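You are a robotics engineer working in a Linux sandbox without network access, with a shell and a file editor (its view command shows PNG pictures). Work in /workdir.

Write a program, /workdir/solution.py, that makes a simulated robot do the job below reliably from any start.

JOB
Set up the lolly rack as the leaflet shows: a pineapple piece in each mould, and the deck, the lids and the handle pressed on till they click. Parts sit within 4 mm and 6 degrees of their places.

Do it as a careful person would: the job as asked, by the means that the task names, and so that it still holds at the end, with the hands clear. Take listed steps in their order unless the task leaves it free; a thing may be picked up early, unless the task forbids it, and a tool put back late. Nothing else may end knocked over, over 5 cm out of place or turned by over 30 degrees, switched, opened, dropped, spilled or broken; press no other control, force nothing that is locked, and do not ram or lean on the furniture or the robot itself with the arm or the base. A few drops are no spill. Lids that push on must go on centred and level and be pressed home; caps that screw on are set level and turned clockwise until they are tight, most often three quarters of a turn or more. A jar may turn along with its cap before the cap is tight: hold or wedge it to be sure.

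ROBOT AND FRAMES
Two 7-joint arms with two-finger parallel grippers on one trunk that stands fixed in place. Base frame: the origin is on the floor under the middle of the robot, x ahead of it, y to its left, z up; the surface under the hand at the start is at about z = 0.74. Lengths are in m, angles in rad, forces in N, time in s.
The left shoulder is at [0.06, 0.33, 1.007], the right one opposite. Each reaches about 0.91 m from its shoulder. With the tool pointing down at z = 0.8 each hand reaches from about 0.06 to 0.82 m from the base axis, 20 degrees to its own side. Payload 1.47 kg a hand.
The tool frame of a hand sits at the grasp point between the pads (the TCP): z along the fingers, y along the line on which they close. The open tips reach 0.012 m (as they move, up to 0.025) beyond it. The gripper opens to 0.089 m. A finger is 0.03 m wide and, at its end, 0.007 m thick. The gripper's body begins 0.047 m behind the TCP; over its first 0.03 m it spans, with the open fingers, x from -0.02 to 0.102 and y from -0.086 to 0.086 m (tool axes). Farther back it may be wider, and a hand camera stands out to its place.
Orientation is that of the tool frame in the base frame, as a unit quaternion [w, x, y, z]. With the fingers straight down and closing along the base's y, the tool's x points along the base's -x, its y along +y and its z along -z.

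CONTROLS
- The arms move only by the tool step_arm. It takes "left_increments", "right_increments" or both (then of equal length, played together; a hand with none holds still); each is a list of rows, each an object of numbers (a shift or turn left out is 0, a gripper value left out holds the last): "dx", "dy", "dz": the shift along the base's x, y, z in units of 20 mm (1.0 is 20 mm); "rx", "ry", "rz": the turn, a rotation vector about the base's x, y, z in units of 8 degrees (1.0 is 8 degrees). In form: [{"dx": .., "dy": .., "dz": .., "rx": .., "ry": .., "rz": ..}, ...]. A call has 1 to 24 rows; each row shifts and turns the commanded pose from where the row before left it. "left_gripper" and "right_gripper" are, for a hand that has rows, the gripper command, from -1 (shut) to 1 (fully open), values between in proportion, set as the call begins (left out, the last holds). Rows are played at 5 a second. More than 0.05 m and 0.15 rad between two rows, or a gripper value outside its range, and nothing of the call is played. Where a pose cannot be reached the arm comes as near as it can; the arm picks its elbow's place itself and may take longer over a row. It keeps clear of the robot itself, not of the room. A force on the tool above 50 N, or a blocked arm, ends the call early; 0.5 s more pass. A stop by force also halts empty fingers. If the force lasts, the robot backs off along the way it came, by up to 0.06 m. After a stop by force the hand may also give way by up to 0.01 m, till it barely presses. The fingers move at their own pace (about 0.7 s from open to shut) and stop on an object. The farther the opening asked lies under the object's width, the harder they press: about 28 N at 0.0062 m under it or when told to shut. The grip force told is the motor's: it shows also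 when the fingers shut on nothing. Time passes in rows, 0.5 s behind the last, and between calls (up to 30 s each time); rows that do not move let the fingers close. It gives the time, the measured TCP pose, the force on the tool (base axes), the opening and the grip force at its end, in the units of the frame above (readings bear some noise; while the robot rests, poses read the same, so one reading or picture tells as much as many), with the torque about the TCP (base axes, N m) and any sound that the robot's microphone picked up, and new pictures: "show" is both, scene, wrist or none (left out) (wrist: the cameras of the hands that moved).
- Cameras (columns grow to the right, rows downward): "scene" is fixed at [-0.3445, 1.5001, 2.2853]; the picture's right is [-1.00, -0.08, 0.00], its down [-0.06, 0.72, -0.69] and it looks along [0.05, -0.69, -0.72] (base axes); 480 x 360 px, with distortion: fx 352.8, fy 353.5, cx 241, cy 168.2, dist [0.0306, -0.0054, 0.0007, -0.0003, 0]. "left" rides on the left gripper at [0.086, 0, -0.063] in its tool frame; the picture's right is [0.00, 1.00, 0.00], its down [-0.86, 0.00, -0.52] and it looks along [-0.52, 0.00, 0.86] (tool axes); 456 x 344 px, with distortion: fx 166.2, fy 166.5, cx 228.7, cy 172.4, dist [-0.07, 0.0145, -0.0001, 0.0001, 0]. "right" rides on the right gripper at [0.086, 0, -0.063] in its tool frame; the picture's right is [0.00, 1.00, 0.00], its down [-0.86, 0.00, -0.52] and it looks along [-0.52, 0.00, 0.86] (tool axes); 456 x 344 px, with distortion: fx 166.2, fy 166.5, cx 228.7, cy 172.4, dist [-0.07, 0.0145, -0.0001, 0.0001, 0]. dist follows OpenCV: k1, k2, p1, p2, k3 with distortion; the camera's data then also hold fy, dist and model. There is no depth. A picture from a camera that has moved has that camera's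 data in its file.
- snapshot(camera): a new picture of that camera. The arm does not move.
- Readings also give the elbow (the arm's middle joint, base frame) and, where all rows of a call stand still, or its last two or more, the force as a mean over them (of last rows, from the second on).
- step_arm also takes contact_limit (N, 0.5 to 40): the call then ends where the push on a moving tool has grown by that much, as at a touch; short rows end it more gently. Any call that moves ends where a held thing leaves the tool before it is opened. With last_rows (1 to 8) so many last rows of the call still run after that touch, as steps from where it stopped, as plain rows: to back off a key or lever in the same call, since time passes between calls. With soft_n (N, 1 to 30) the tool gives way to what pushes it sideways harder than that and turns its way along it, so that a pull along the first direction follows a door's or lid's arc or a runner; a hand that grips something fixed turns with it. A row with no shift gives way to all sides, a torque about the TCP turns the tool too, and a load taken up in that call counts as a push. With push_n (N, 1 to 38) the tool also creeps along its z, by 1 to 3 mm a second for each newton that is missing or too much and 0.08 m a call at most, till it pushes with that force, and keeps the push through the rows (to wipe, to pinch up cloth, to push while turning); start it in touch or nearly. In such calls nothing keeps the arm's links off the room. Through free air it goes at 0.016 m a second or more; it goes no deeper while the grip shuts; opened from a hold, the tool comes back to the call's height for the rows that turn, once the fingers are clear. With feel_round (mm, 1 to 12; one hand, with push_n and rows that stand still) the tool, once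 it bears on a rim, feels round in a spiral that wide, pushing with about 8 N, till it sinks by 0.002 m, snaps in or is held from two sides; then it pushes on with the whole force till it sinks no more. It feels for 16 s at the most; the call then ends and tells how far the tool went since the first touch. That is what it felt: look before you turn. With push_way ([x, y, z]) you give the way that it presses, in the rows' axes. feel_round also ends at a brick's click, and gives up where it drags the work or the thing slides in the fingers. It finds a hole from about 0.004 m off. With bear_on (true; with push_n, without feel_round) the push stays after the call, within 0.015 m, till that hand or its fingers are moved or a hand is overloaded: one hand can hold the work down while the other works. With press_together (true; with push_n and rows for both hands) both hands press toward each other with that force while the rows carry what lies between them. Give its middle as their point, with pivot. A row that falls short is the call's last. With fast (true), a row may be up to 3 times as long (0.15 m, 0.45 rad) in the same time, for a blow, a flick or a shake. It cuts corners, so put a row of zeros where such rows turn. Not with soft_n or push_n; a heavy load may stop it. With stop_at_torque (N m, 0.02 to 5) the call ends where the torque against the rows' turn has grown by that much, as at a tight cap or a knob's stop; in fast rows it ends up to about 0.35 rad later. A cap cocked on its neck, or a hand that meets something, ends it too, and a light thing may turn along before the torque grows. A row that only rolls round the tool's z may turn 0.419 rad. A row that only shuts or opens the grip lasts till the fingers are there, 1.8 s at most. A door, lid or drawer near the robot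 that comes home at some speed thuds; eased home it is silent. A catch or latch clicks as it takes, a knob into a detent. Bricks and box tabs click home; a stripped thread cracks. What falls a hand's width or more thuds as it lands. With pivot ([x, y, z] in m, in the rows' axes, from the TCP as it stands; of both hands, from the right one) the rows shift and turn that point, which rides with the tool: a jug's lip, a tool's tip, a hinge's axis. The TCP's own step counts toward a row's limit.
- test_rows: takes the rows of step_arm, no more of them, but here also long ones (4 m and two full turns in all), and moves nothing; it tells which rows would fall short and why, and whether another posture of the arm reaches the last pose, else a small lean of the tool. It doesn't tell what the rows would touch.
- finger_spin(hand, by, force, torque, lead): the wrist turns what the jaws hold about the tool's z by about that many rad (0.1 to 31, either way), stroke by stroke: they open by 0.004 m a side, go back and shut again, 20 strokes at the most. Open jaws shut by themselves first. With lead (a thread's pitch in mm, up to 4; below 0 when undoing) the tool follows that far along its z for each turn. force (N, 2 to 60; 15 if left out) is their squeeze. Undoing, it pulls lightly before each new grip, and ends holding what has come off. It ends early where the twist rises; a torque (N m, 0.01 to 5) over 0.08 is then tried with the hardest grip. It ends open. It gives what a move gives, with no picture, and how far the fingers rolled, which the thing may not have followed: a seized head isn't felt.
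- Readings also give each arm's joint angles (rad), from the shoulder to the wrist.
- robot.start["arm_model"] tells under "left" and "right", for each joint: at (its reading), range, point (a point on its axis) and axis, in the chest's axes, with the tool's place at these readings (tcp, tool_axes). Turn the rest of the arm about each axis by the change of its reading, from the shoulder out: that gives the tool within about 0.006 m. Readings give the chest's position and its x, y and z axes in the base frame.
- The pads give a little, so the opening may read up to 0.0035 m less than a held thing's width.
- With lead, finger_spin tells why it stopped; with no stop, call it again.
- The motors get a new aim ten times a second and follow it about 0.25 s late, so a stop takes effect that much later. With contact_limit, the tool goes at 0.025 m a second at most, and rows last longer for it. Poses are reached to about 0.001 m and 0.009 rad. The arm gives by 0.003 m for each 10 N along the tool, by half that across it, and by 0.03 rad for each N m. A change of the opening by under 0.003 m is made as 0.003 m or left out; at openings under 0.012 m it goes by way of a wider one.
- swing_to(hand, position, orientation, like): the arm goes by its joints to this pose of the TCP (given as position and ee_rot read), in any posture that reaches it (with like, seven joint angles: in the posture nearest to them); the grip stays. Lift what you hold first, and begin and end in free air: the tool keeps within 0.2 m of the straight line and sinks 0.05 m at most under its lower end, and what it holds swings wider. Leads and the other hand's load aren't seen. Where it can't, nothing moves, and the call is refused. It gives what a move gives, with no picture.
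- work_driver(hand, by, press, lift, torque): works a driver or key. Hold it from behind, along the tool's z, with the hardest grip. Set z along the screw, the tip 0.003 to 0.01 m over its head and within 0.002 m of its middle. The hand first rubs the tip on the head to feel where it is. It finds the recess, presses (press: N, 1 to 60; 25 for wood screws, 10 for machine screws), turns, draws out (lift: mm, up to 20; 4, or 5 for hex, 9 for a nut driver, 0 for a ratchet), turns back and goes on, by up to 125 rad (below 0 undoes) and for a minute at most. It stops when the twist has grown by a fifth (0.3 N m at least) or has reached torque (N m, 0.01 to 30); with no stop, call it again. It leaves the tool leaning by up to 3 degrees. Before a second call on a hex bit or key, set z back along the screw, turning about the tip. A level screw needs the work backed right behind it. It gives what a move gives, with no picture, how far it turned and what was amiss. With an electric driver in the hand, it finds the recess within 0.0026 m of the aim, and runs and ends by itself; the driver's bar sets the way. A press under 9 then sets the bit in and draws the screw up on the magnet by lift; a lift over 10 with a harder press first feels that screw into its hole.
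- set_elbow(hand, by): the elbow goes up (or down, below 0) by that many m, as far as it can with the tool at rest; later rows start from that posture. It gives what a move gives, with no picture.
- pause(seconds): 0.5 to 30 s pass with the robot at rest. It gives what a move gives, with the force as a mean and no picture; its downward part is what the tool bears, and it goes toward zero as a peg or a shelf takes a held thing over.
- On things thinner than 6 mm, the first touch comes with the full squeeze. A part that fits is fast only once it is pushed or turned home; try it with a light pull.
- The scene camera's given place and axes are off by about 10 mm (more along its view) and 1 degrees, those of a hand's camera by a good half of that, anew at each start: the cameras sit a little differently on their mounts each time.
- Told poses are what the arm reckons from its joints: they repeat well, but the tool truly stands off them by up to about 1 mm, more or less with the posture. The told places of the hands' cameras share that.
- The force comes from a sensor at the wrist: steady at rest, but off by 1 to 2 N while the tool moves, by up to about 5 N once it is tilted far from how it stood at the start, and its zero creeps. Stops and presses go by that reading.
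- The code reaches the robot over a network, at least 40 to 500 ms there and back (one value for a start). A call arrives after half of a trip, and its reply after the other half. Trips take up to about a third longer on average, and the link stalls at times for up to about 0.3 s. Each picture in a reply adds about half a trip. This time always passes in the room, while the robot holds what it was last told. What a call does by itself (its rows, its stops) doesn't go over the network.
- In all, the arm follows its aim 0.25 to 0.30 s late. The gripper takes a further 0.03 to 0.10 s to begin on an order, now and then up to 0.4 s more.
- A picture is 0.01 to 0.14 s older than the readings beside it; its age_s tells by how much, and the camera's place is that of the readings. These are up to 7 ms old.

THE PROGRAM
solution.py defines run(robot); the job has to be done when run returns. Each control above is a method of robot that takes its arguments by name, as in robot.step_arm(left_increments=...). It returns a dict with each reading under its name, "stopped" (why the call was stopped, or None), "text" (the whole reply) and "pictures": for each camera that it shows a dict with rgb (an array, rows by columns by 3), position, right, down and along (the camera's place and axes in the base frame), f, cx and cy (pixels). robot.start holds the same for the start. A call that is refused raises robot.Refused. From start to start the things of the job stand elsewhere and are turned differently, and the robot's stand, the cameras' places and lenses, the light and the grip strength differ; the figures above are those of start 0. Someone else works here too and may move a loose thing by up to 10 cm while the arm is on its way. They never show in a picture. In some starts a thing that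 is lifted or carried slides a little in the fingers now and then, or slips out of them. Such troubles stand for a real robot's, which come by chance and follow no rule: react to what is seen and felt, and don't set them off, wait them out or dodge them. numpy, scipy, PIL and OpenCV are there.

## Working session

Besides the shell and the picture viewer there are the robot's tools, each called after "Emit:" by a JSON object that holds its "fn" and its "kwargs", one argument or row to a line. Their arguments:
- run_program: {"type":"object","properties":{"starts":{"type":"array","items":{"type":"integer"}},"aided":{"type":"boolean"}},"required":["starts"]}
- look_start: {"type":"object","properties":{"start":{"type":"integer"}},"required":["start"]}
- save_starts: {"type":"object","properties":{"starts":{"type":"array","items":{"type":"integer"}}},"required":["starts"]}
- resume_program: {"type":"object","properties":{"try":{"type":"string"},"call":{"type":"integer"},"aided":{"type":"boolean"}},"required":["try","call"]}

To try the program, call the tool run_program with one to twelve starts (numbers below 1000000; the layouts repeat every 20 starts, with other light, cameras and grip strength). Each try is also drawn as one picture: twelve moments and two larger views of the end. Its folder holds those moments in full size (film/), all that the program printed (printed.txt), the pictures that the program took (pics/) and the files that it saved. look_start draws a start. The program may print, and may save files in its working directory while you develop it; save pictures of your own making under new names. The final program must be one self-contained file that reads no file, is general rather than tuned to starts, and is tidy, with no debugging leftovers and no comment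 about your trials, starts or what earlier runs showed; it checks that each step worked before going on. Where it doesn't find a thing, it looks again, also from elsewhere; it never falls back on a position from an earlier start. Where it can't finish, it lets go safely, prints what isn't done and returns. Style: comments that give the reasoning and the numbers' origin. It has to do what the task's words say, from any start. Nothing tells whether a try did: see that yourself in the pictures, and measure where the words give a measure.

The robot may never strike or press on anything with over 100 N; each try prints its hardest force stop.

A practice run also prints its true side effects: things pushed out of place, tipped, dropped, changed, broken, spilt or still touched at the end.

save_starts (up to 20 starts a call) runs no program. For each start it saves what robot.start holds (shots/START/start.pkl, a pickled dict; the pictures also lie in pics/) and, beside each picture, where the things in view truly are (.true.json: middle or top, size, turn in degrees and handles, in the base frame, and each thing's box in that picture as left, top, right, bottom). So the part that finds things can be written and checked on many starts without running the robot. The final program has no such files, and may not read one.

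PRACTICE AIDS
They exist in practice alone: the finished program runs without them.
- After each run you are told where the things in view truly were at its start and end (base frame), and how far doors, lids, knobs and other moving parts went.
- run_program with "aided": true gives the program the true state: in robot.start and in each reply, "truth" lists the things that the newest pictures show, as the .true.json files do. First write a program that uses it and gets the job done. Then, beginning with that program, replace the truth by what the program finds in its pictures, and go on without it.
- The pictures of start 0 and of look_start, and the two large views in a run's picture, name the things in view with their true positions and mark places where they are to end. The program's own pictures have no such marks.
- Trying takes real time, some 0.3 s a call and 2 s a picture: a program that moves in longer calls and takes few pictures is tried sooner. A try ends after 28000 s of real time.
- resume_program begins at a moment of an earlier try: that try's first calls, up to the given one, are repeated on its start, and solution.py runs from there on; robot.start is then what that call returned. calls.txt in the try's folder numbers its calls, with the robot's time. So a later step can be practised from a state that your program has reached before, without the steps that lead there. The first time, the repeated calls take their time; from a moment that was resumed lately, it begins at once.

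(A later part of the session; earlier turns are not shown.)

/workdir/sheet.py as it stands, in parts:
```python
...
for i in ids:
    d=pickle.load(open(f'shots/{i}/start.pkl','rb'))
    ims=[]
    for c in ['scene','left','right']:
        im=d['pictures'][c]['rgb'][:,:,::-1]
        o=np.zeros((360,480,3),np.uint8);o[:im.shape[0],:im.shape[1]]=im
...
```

View /workdir/v/l0.png

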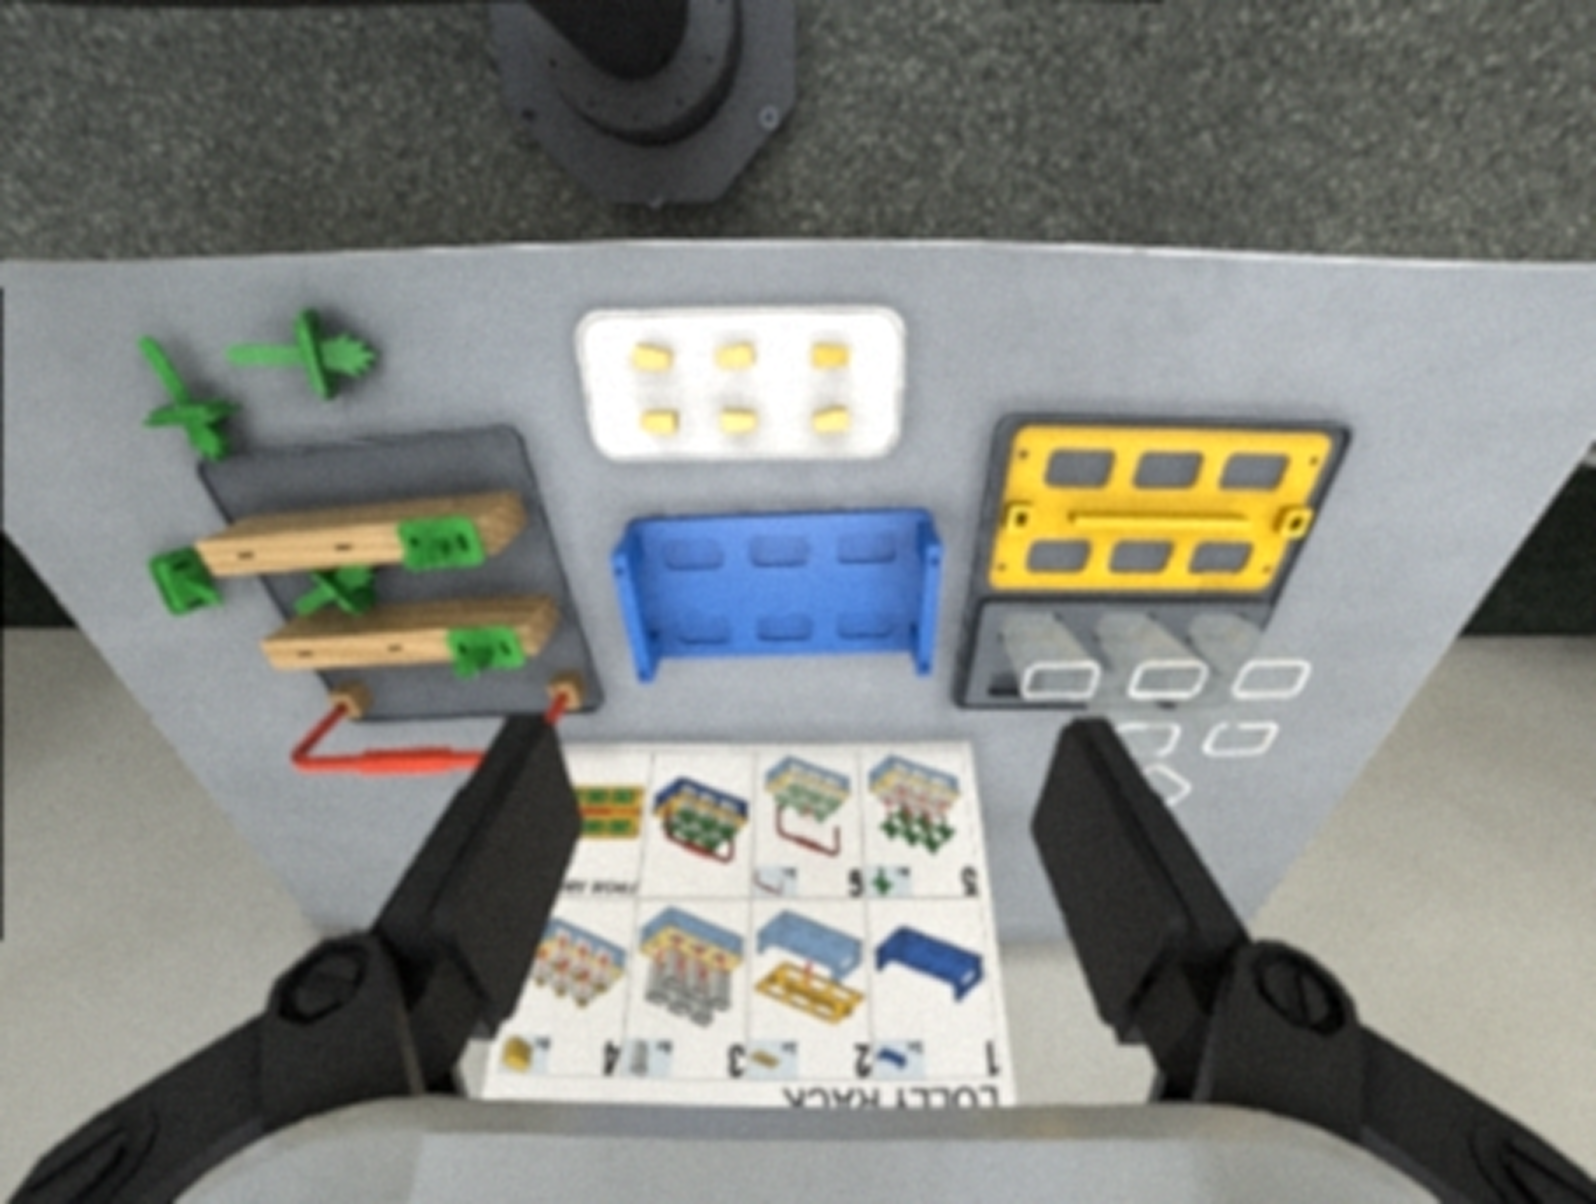

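View /workdir/v/a.png

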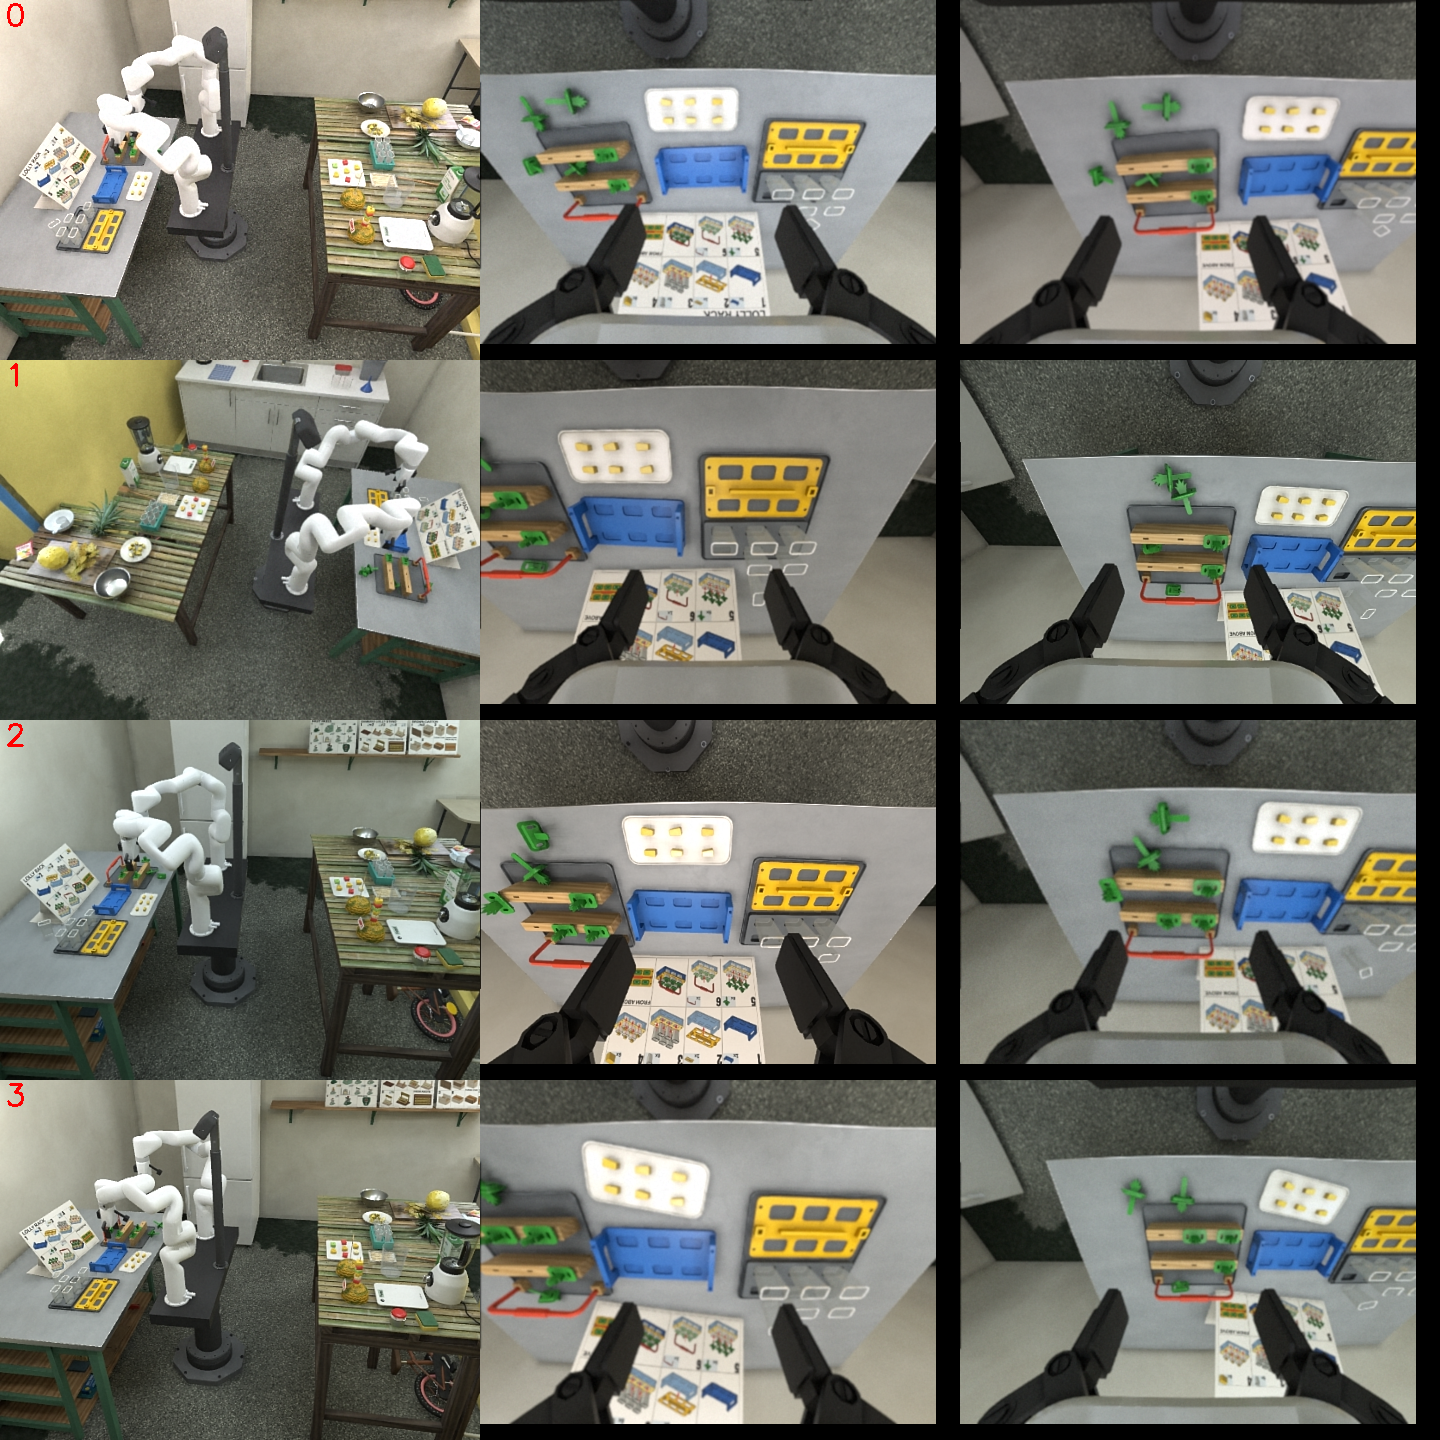

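View /workdir/v/b.png

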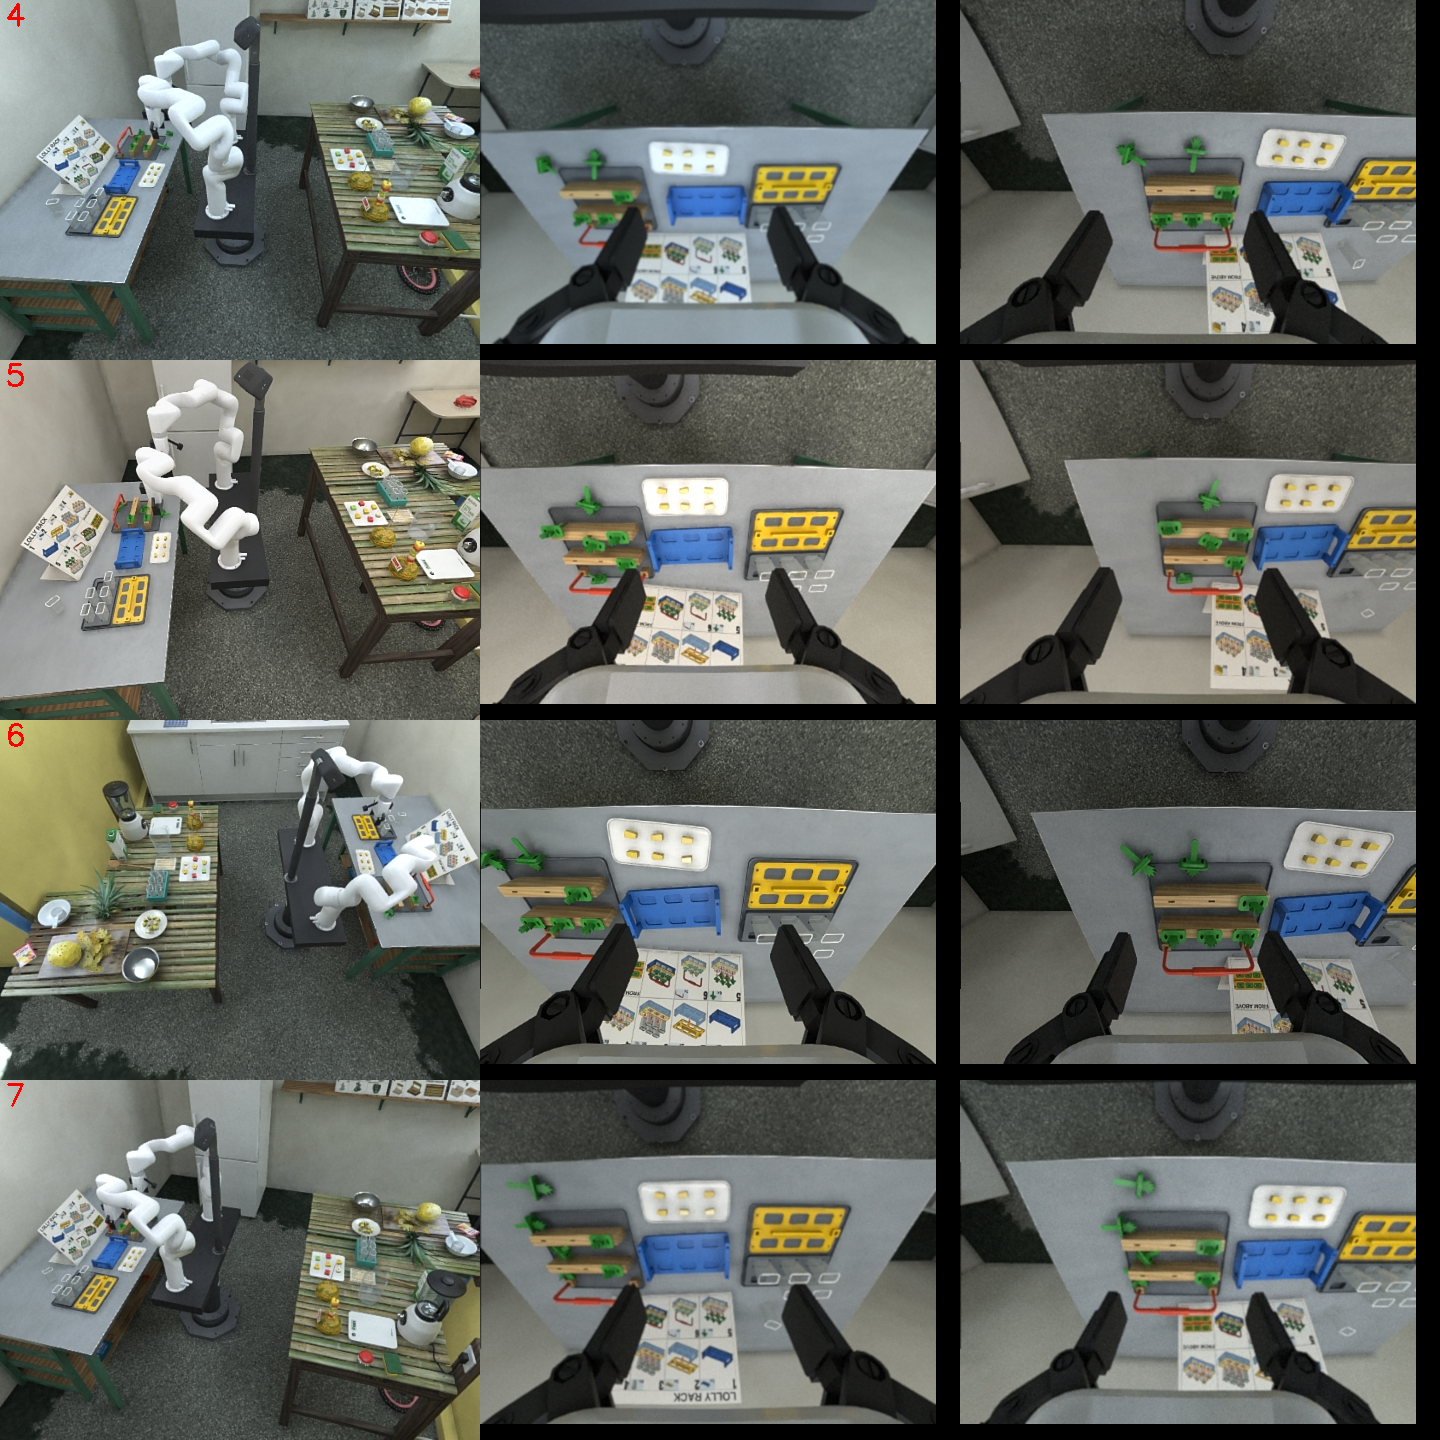

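View /workdir/v/c.png

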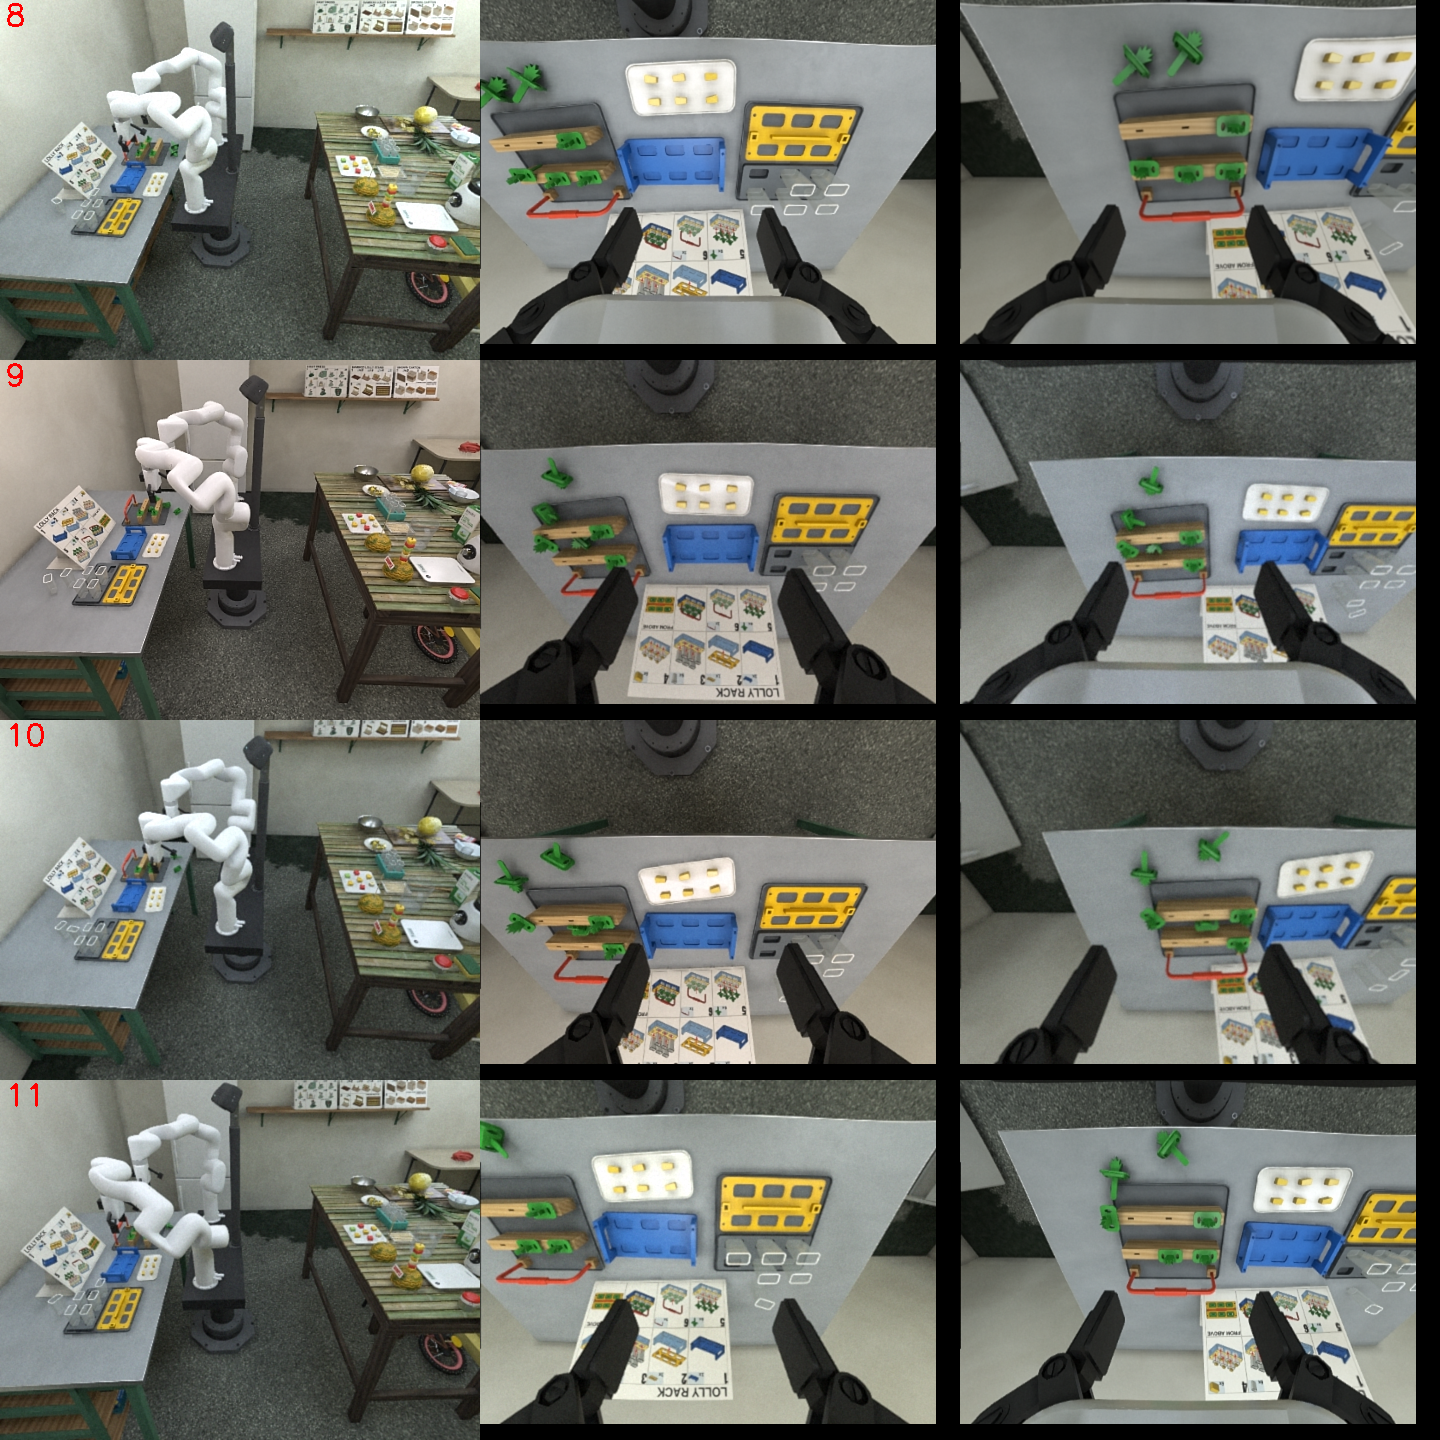

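```bash
cd /workdir; python3 - <<'E'
import json,glob
for i in range(20):
    seen={}
    for c in ['left','right','scene']:
        for t in json.load(open(f'shots/{i}/pics/000_{c}.true.json'))['things']:
            seen[(t['name'],tuple(t['centre']))]=t
    print('---',i)
    for k in sorted(seen):
        t=seen[k]
        if t['name'].startswith('pine'): continue
        if 'mould' in t['name'] and t['foot_top_z'][0]>0.742 and t['tilt']==0 and i>0: continue
        print(' ',t['name'],t['centre'],t['size'] if i==0 or 'lid' not in t['name'] else '',t['yaw'],t['tilt'],t['foot_top_z'], {a:b for a,b in t.items() if a not in('name','centre','size','yaw','tilt','foot_top_z','box')})
E
```

```text
--- 0
  lolly rack base [0.547, 0.223, 0.772] [0.24, 0.13, 0.064] -88.0 0 [0.74, 0.804] {}
  rack deck [0.479, 0.512, 0.754] [0.24, 0.13, 0.021] -90.0 0 [0.744, 0.765] {}
  stick lid [0.537, -0.146, 0.763] [0.058, 0.036, 0.089] -152.0 96 [0.74, 0.786] {}
  stick lid [0.57, -0.007, 0.792] [0.058, 0.036, 0.089] -85.0 0 [0.748, 0.837] {}
  tall lolly mould [0.577, 0.43, 0.786] [0.054, 0.032, 0.085] -90.0 0 [0.744, 0.829] {}
  tall lolly mould [0.577, 0.512, 0.786] [0.054, 0.032, 0.085] -90.0 0 [0.744, 0.829] {}
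  tall lolly mould [0.577, 0.594, 0.786] [0.054, 0.032, 0.085] -90.0 0 [0.744, 0.829] {}
  tall lolly mould [0.637, 0.512, 0.786] [0.054, 0.032, 0.085] -90.0 0 [0.744, 0.829] {}
  tall lolly mould [0.637, 0.594, 0.786] [0.054, 0.032, 0.085] -90.0 0 [0.744, 0.829] {}
  tall lolly mould [0.696, 0.548, 0.782] [0.054, 0.032, 0.085] 56.0 0 [0.74, 0.825] {}
--- 1
  lolly rack base [0.662, 0.159, 0.772] [0.24, 0.13, 0.064] -93.0 0 [0.74, 0.804] {}
  rack deck [0.58, 0.45, 0.754] [0.24, 0.13, 0.021] -90.0 0 [0.744, 0.765] {}
  stick lid [0.442, -0.161, 0.755]  4.0 72 [0.724, 0.785] {}
  stick lid [0.667, -0.063, 0.792]  -91.0 0 [0.748, 0.837] {}
  tall lolly mould [0.847, 0.468, 0.782] [0.054, 0.032, 0.085] 5.0 0 [0.74, 0.825] {}
--- 2
  lolly rack base [0.606, 0.134, 0.772] [0.24, 0.13, 0.064] -93.0 0 [0.74, 0.804] {}
  rack deck [0.535, 0.432, 0.754] [0.24, 0.13, 0.021] -92.0 0 [0.744, 0.765] {}
  stick lid [0.617, -0.155, 0.792]  -92.0 0 [0.748, 0.837] {}
  stick lid [0.62, -0.073, 0.792]  -92.0 0 [0.748, 0.837] {}
  tall lolly mould [0.817, 0.438, 0.782] [0.054, 0.032, 0.085] 35.0 0 [0.74, 0.825] {}
--- 3
  lolly rack base [0.546, 0.034, 0.772] [0.24, 0.13, 0.064] -92.0 0 [0.74, 0.804] {}
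  rack deck [0.48, 0.35, 0.754] [0.24, 0.13, 0.021] -90.0 0 [0.744, 0.765] {}
  stick lid [0.385, -0.397, 0.761]  -107.0 112 [0.727, 0.794] {}
  stick lid [0.56, -0.168, 0.792]  -90.0 0 [0.748, 0.837] {}
  tall lolly mould [0.701, 0.311, 0.782] [0.054, 0.032, 0.085] 102.0 0 [0.74, 0.825] {}
--- 4
  lolly rack base [0.647, 0.127, 0.772] [0.24, 0.13, 0.064] -90.0 0 [0.74, 0.804] {}
  rack deck [0.58, 0.4, 0.754] [0.24, 0.13, 0.021] -90.0 0 [0.744, 0.765] {}
  stick lid [0.666, -0.112, 0.792]  -89.0 0 [0.748, 0.837] {}
  stick lid [0.667, -0.194, 0.792]  -89.0 0 [0.748, 0.837] {}
  tall lolly mould [0.88, 0.397, 0.782] [0.054, 0.032, 0.085] 16.0 0 [0.74, 0.825] {}
--- 5
  lolly rack base [0.589, 0.225, 0.772] [0.24, 0.13, 0.064] -87.0 0 [0.74, 0.804] {}
  rack deck [0.535, 0.527, 0.754] [0.24, 0.13, 0.021] -88.0 0 [0.744, 0.765] {}
  stick lid [0.542, -0.042, 0.791]  67.0 7 [0.744, 0.839] {}
  stick lid [0.61, 0.032, 0.792]  -90.0 0 [0.748, 0.837] {}
  tall lolly mould [0.845, 0.558, 0.782] [0.054, 0.032, 0.085] -128.0 0 [0.74, 0.825] {}
--- 6
  lolly rack base [0.601, 0.136, 0.772] [0.24, 0.13, 0.064] -86.0 0 [0.74, 0.804] {}
  rack deck [0.53, 0.45, 0.754] [0.24, 0.13, 0.021] -90.0 0 [0.744, 0.765] {}
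  stick lid [0.61, -0.15, 0.792]  -90.0 0 [0.748, 0.837] {}
  stick lid [0.61, -0.068, 0.792]  -90.0 0 [0.748, 0.837] {}
  tall lolly mould [0.783, 0.491, 0.782] [0.054, 0.032, 0.085] -16.0 0 [0.74, 0.825] {}
--- 7
  lolly rack base [0.551, 0.2, 0.772] [0.24, 0.13, 0.064] -88.0 0 [0.74, 0.804] {}
  rack deck [0.48, 0.5, 0.754] [0.24, 0.13, 0.021] -90.0 0 [0.744, 0.765] {}
  stick lid [0.521, -0.155, 0.765]  -152.0 112 [0.731, 0.798] {}
  stick lid [0.568, -0.003, 0.792]  -90.0 0 [0.748, 0.837] {}
  tall lolly mould [0.776, 0.47, 0.782] [0.054, 0.032, 0.085] -119.0 0 [0.74, 0.825] {}
--- 8
  lolly rack base [0.509, 0.149, 0.772] [0.24, 0.13, 0.064] -89.0 0 [0.74, 0.804] {}
  rack deck [0.435, 0.442, 0.754] [0.24, 0.13, 0.021] -90.0 0 [0.744, 0.765] {}
  stick lid [0.518, -0.052, 0.792]  -86.0 0 [0.748, 0.837] {}
  stick lid [0.524, -0.133, 0.792]  -86.0 0 [0.748, 0.837] {}
  tall lolly mould [0.754, 0.435, 0.782] [0.054, 0.032, 0.085] 152.0 0 [0.74, 0.825] {}
--- 9
  lolly rack base [0.606, 0.212, 0.772] [0.24, 0.13, 0.064] -89.0 0 [0.74, 0.804] {}
  rack deck [0.53, 0.5, 0.754] [0.24, 0.13, 0.021] -90.0 0 [0.744, 0.765] {}
  stick lid [0.579, -0.146, 0.759]  33.0 72 [0.728, 0.789] {}
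  stick lid [0.621, -0.042, 0.792]  -85.0 0 [0.748, 0.837] {}
  tall lolly mould [0.784, 0.511, 0.782] [0.054, 0.032, 0.085] 90.0 0 [0.74, 0.825] {}
  tall lolly mould [0.844, 0.552, 0.782] [0.054, 0.032, 0.085] 119.0 0 [0.74, 0.825] {}
--- 10
  lolly rack base [0.658, 0.14, 0.772] [0.24, 0.13, 0.064] -90.0 0 [0.74, 0.804] {}
  rack deck [0.58, 0.45, 0.754] [0.24, 0.13, 0.021] -90.0 0 [0.744, 0.765] {}
  stick lid [0.626, -0.139, 0.774]  -78.0 49 [0.728, 0.821] {}
  stick lid [0.67, -0.059, 0.792]  -88.0 0 [0.748, 0.837] {}
  tall lolly mould [0.808, 0.463, 0.782] [0.054, 0.032, 0.085] -10.0 0 [0.74, 0.825] {}
  tall lolly mould [0.88, 0.443, 0.782] [0.054, 0.032, 0.085] 76.0 0 [0.74, 0.825] {}
--- 11
  lolly rack base [0.512, 0.201, 0.772] [0.24, 0.13, 0.064] -92.0 0 [0.74, 0.804] {}
  rack deck [0.43, 0.5, 0.754] [0.24, 0.13, 0.021] -90.0 0 [0.744, 0.765] {}
  stick lid [0.51, -0.1, 0.792]  -90.0 0 [0.748, 0.837] {}
  stick lid [0.51, -0.018, 0.792]  -90.0 0 [0.748, 0.837] {}
  tall lolly mould [0.684, 0.509, 0.782] [0.054, 0.032, 0.085] -112.0 0 [0.74, 0.825] {}
--- 12
  lolly rack base [0.543, 0.253, 0.772] [0.24, 0.13, 0.064] -100.0 0 [0.74, 0.804] {}
  rack deck [0.48, 0.55, 0.754] [0.24, 0.13, 0.021] -90.0 0 [0.744, 0.765] {}
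  stick lid [0.568, -0.044, 0.792]  -92.0 0 [0.748, 0.837] {}
  stick lid [0.571, 0.038, 0.792]  -92.0 0 [0.748, 0.837] {}
  tall lolly mould [0.794, 0.666, 0.782] [0.054, 0.032, 0.085] 73.0 0 [0.74, 0.825] {}
--- 13
  lolly rack base [0.512, 0.149, 0.772] [0.24, 0.13, 0.064] -92.0 0 [0.74, 0.804] {}
  rack deck [0.432, 0.454, 0.754] [0.24, 0.13, 0.021] -90.0 0 [0.744, 0.765] {}
  stick lid [0.314, -0.154, 0.761]  150.0 112 [0.727, 0.794] {}
  stick lid [0.522, -0.063, 0.792]  -89.0 0 [0.748, 0.837] {}
  tall lolly mould [0.685, 0.464, 0.782] [0.054, 0.032, 0.085] -172.0 0 [0.74, 0.825] {}
--- 14
  lolly rack base [0.636, 0.217, 0.772] [0.24, 0.13, 0.064] -91.0 0 [0.74, 0.804] {}
  rack deck [0.58, 0.5, 0.754] [0.24, 0.13, 0.021] -90.0 0 [0.744, 0.765] {}
  stick lid [0.676, 0.007, 0.792]  -89.0 0 [0.748, 0.837] {}
  stick lid [0.767, -0.06, 0.764]  -59.0 103 [0.736, 0.792] {}
  tall lolly mould [0.899, 0.521, 0.782] [0.054, 0.032, 0.085] -82.0 0 [0.74, 0.825] {}
--- 15
  lolly rack base [0.559, 0.1, 0.772] [0.24, 0.13, 0.064] -97.0 0 [0.74, 0.804] {}
  rack deck [0.48, 0.4, 0.754] [0.24, 0.13, 0.021] -90.0 0 [0.744, 0.765] {}
  stick lid [0.568, -0.135, 0.792]  -88.0 0 [0.748, 0.837] {}
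  stick lid [0.571, -0.217, 0.792]  -88.0 0 [0.748, 0.837] {}
  tall lolly mould [0.703, 0.426, 0.782] [0.054, 0.032, 0.085] -130.0 0 [0.74, 0.825] {}
--- 16
  lolly rack base [0.576, 0.14, 0.772] [0.24, 0.13, 0.064] -91.0 0 [0.74, 0.804] {}
  rack deck [0.53, 0.45, 0.754] [0.24, 0.13, 0.021] -90.0 0 [0.744, 0.765] {}
  stick lid [0.61, -0.15, 0.792]  -90.0 0 [0.748, 0.837] {}
  stick lid [0.61, -0.068, 0.792]  -90.0 0 [0.748, 0.837] {}
  tall lolly mould [0.786, 0.534, 0.782] [0.054, 0.032, 0.085] -80.0 0 [0.74, 0.825] {}
--- 17
  lolly rack base [0.451, 0.097, 0.772] [0.24, 0.13, 0.064] -87.0 0 [0.74, 0.804] {}
  rack deck [0.38, 0.4, 0.754] [0.24, 0.13, 0.021] -90.0 0 [0.744, 0.765] {}
  stick lid [0.266, -0.183, 0.761]  179.0 112 [0.727, 0.794] {}
  stick lid [0.416, -0.194, 0.765]  157.0 112 [0.731, 0.798] {}
  stick lid [0.462, -0.11, 0.792]  -88.0 0 [0.748, 0.837] {}
  tall lolly mould [0.599, 0.458, 0.782] [0.054, 0.032, 0.085] 7.0 0 [0.74, 0.825] {}
  tall lolly mould [0.686, 0.342, 0.782] [0.054, 0.032, 0.085] 65.0 0 [0.74, 0.825] {}
--- 18
  lolly rack base [0.6, 0.203, 0.772] [0.24, 0.13, 0.064] -98.0 0 [0.74, 0.804] {}
  rack deck [0.53, 0.5, 0.754] [0.24, 0.13, 0.021] -90.0 0 [0.744, 0.765] {}
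  stick lid [0.622, -0.004, 0.792]  -89.0 0 [0.748, 0.837] {}
  stick lid [0.624, -0.086, 0.792]  -89.0 0 [0.748, 0.837] {}
  tall lolly mould [0.833, 0.498, 0.782] [0.054, 0.032, 0.085] -14.0 0 [0.74, 0.825] {}
  tall lolly mould [0.837, 0.581, 0.782] [0.054, 0.032, 0.085] -90.0 0 [0.74, 0.825] {}
--- 19
  lolly rack base [0.582, 0.255, 0.772] [0.24, 0.13, 0.064] -91.0 0 [0.74, 0.804] {}
  rack deck [0.53, 0.55, 0.754] [0.24, 0.13, 0.021] -90.0 0 [0.744, 0.765] {}
  stick lid [0.62, -0.023, 0.792]  -91.0 0 [0.748, 0.837] {}
  stick lid [0.621, 0.059, 0.792]  -91.0 0 [0.748, 0.837] {}
  tall lolly mould [0.821, 0.495, 0.782] [0.054, 0.032, 0.085] -14.0 0 [0.74, 0.825] {}
  tall lolly mould [0.847, 0.666, 0.782] [0.054, 0.032, 0.085] 29.0 0 [0.74, 0.825] {}
```

```bash
cd /workdir; python3 - <<'E'
import pickle,cv2,numpy as np
from scipy.spatial.transform import Rotation as R
tiles=[]
for i in range(20):
    d=pickle.load(open(f'shots/{i}/start.pkl','rb'))
    s=''
    for h in ['left','right']:
        p=d['pictures'][h]
        q=d[h+'_ee_rot']; Rm=R.from_quat([q[1],q[2],q[3],q[0]]).as_matrix()
        s+=f" {h} {np.round(Rm.T@(p['position']-d[h+'_position']),3)} al {np.round(Rm.T@p['along'],2)} f {p['f']} {p['rgb'].shape[:2]} d {p['dist'][:2]}"
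    print(i,s, np.round(d['left_position'],2),np.round(d['right_position'],2), d['chest position'], d['arm_model']['left']['point'][0])
    # top-down orthoview around the lids
    p=d['pictures']['right']
    xs=np.arange(0.2,0.85,0.0018); ys=np.arange(0.15,-0.5,-0.0018)
    X,Y=np.meshgrid(xs[::-1],ys,indexing='ij')
    P=np.stack([X,Y,np.full_like(X,0.76)],-1)-p['position']
    x=P@p['right']/(P@p['along']);y=P@p['down']/(P@p['along']);r2=x*x+y*y;k=1+p['dist'][0]*r2+p['dist'][1]*r2*r2
    im=cv2.remap(p['rgb'][:,:,::-1],(x*k*p['f']+p['cx']).astype('f4'),(y*k*p['fy']+p['cy']).astype('f4'),cv2.INTER_CUBIC)
    im=np.ascontiguousarray(im);cv2.putText(im,str(i),(5,25),0,1,(0,0,255),2)
    tiles.append(im)
cv2.imwrite('v/a.png',np.vstack([np.hstack(tiles[i*5:i*5+5]) for i in range(4)]))
E
```

```text
0  left [ 0.086  0.    -0.063] al [-0.52 -0.    0.86] f 166.2 (344, 456) d [-0.07    0.0145] right [ 0.086 -0.001 -0.063] al [-0.52 -0.    0.86] f 166.2 (344, 456) d [-0.07    0.0145] [0.39 0.24 1.1 ] [ 0.39 -0.04  1.07] [-0.0001, -0.0002, 1.0071] [0.06, 0.33, 0.0]
1  left [ 0.086  0.    -0.063] al [-0.52  0.    0.86] f 166.2 (344, 456) d [-0.07    0.0145] right [ 0.087 -0.001 -0.063] al [-0.52  0.    0.85] f 166.2 (344, 456) d [-0.07    0.0145] [0.57 0.33 1.03] [ 0.44 -0.13  1.05] [-0.0, 0.0001, 1.0069] [0.06, 0.33, 0.0]
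2  left [ 0.086  0.    -0.063] al [-0.52 -0.    0.86] f 166.2 (344, 456) d [-0.07    0.0145] right [ 0.087  0.    -0.064] al [-0.52  0.    0.86] f 166.2 (344, 456) d [-0.07    0.0145] [0.42 0.2  1.04] [ 0.45 -0.11  1.03] [-0.0, 0.0002, 1.0071] [0.06, 0.33, 0.0]
3  left [ 0.087  0.    -0.063] al [-0.52  0.    0.86] f 166.2 (344, 456) d [-0.07    0.0145] right [ 0.087  0.    -0.064] al [-0.52  0.    0.86] f 166.2 (344, 456) d [-0.07    0.0145] [0.44 0.14 1.  ] [ 0.38 -0.26  1.1 ] [-0.0001, 0.0001, 1.0069] [0.06, 0.33, 0.0]
4  left [ 0.086  0.    -0.063] al [-0.52 -0.    0.86] f 166.2 (344, 456) d [-0.07    0.0145] right [ 0.087 -0.001 -0.063] al [-0.52 -0.    0.86] f 166.2 (344, 456) d [-0.07    0.0145] [0.37 0.13 1.09] [ 0.41 -0.21  1.06] [0.0, -0.0002, 1.0071] [0.06, 0.33, 0.0]
5  left [ 0.086  0.    -0.063] al [-0.52  0.    0.86] f 166.2 (344, 456) d [-0.07    0.0145] right [ 0.087  0.    -0.064] al [-0.52  0.    0.86] f 166.2 (344, 456) d [-0.07    0.0145] [0.38 0.27 1.09] [ 0.38 -0.1   1.09] [0.0002, -0.0, 1.007] [0.06, 0.33, 0.0]
6  left [ 0.086  0.    -0.063] al [-0.52  0.    0.86] f 166.2 (344, 456) d [-0.07    0.0145] right [ 0.086  0.001 -0.063] al [-0.52  0.    0.86] f 166.2 (344, 456) d [-0.07    0.0145] [0.41 0.22 1.04] [ 0.42 -0.19  1.01] [-0.0001, -0.0001, 1.0069] [0.06, 0.33, 0.0]
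7  left [ 0.086 -0.    -0.063] al [-0.52 -0.    0.86] f 166.2 (344, 456) d [-0.07    0.0145] right [ 0.087 -0.    -0.064] al [-0.52 -0.    0.86] f 166.2 (344, 456) d [-0.07    0.0145] [0.38 0.27 1.1 ] [ 0.39 -0.05  1.06] [-0.0, 0.0, 1.007] [0.06, 0.33, 0.0]
8  left [ 0.086 -0.    -0.063] al [-0.52 -0.    0.86] f 166.2 (344, 456) d [-0.07    0.0145] right [ 0.087 -0.    -0.063] al [-0.52 -0.    0.86] f 166.2 (344, 456) d [-0.07    0.0145] [0.41 0.22 1.05] [ 0.44 -0.14  1.01] [0.0, 0.0, 1.0071] [0.06, 0.33, 0.0]
9  left [ 0.086  0.    -0.063] al [-0.52 -0.    0.86] f 166.2 (344, 456) d [-0.07    0.0145] right [ 0.086  0.001 -0.063] al [-0.52 -0.    0.86] f 166.2 (344, 456) d [-0.07    0.0145] [0.41 0.21 1.07] [ 0.39 -0.05  1.09] [0.0, 0.0001, 1.0071] [0.06, 0.33, 0.0]
10  left [ 0.086  0.    -0.063] al [-0.52  0.    0.86] f 166.2 (344, 456) d [-0.07    0.0145] right [ 0.085  0.    -0.063] al [-0.52 -0.    0.86] f 166.2 (344, 456) d [-0.07    0.0145] [0.42 0.19 1.03] [ 0.42 -0.19  1.04] [-0.0001, -0.0, 1.007] [0.06, 0.33, 0.0]
11  left [ 0.086  0.    -0.063] al [-0.52  0.    0.86] f 166.2 (344, 456) d [-0.07    0.0145] right [ 0.085  0.    -0.064] al [-0.52  0.    0.86] f 166.2 (344, 456) d [-0.07    0.0145] [0.41 0.35 1.09] [ 0.39 -0.06  1.07] [0.0, 0.0001, 1.007] [0.06, 0.33, 0.0]
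12  left [ 0.086 -0.    -0.063] al [-0.52  0.    0.86] f 166.2 (344, 456) d [-0.07    0.0145] right [ 0.086 -0.001 -0.063] al [-0.52  0.    0.86] f 166.2 (344, 456) d [-0.07    0.0145] [0.47 0.44 1.01] [ 0.46 -0.04  1.  ] [-0.0, -0.0002, 1.0069] [0.06, 0.33, 0.0]
13  left [ 0.086  0.    -0.062] al [-0.52 -0.    0.86] f 166.2 (344, 456) d [-0.07    0.0145] right [ 0.086  0.    -0.063] al [-0.52 -0.    0.86] f 166.2 (344, 456) d [-0.07    0.0145] [0.41 0.21 1.02] [ 0.38 -0.11  1.08] [0.0001, 0.0, 1.007] [0.06, 0.33, 0.0]
14  left [ 0.086 -0.    -0.063] al [-0.52  0.    0.86] f 166.2 (344, 456) d [-0.07    0.0145] right [ 0.085  0.    -0.064] al [-0.52  0.    0.86] f 166.2 (344, 456) d [-0.07    0.0145] [0.37 0.28 1.1 ] [ 0.45 -0.12  1.05] [-0.0001, -0.0, 1.007] [0.06, 0.33, 0.0]
15  left [ 0.086  0.    -0.063] al [-0.52 -0.    0.86] f 166.2 (344, 456) d [-0.07    0.0145] right [ 0.086  0.001 -0.063] al [-0.52 -0.    0.86] f 166.2 (344, 456) d [-0.07    0.0145] [0.44 0.15 1.05] [ 0.41 -0.22  1.09] [-0.0001, 0.0001, 1.007] [0.06, 0.33, 0.0]
16  left [ 0.086  0.    -0.063] al [-0.52  0.    0.86] f 166.2 (344, 456) d [-0.07    0.0145] right [ 0.087 -0.001 -0.063] al [-0.52  0.    0.86] f 166.2 (344, 456) d [-0.07    0.0145] [0.39 0.24 1.07] [ 0.45 -0.11  1.03] [-0.0001, -0.0001, 1.007] [0.06, 0.33, 0.0]
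17  left [ 0.086  0.    -0.063] al [-0.52  0.    0.86] f 166.2 (344, 456) d [-0.07    0.0145] right [ 0.086 -0.001 -0.063] al [-0.52  0.    0.86] f 166.2 (344, 456) d [-0.07    0.0145] [0.49 0.25 0.99] [ 0.43 -0.18  1.01] [-0.0001, 0.0001, 1.0068] [0.06, 0.33, 0.0]
18  left [ 0.086 -0.    -0.063] al [-0.52 -0.    0.86] f 166.2 (344, 456) d [-0.07    0.0145] right [ 0.087  0.001 -0.063] al [-0.52 -0.    0.86] f 166.2 (344, 456) d [-0.07    0.0145] [0.48 0.42 1.08] [ 0.45 -0.13  1.02] [-0.0001, 0.0, 1.0071] [0.06, 0.33, 0.0]
19  left [ 0.087  0.    -0.063] al [-0.52 -0.    0.86] f 166.2 (344, 456) d [-0.07    0.0145] right [ 0.087  0.    -0.063] al [-0.52  0.    0.86] f 166.2 (344, 456) d [-0.07    0.0145] [0.42 0.36 1.09] [ 0.46 -0.03  1.04] [0.0001, -0.0001, 1.007] [0.06, 0.33, 0.0]
```

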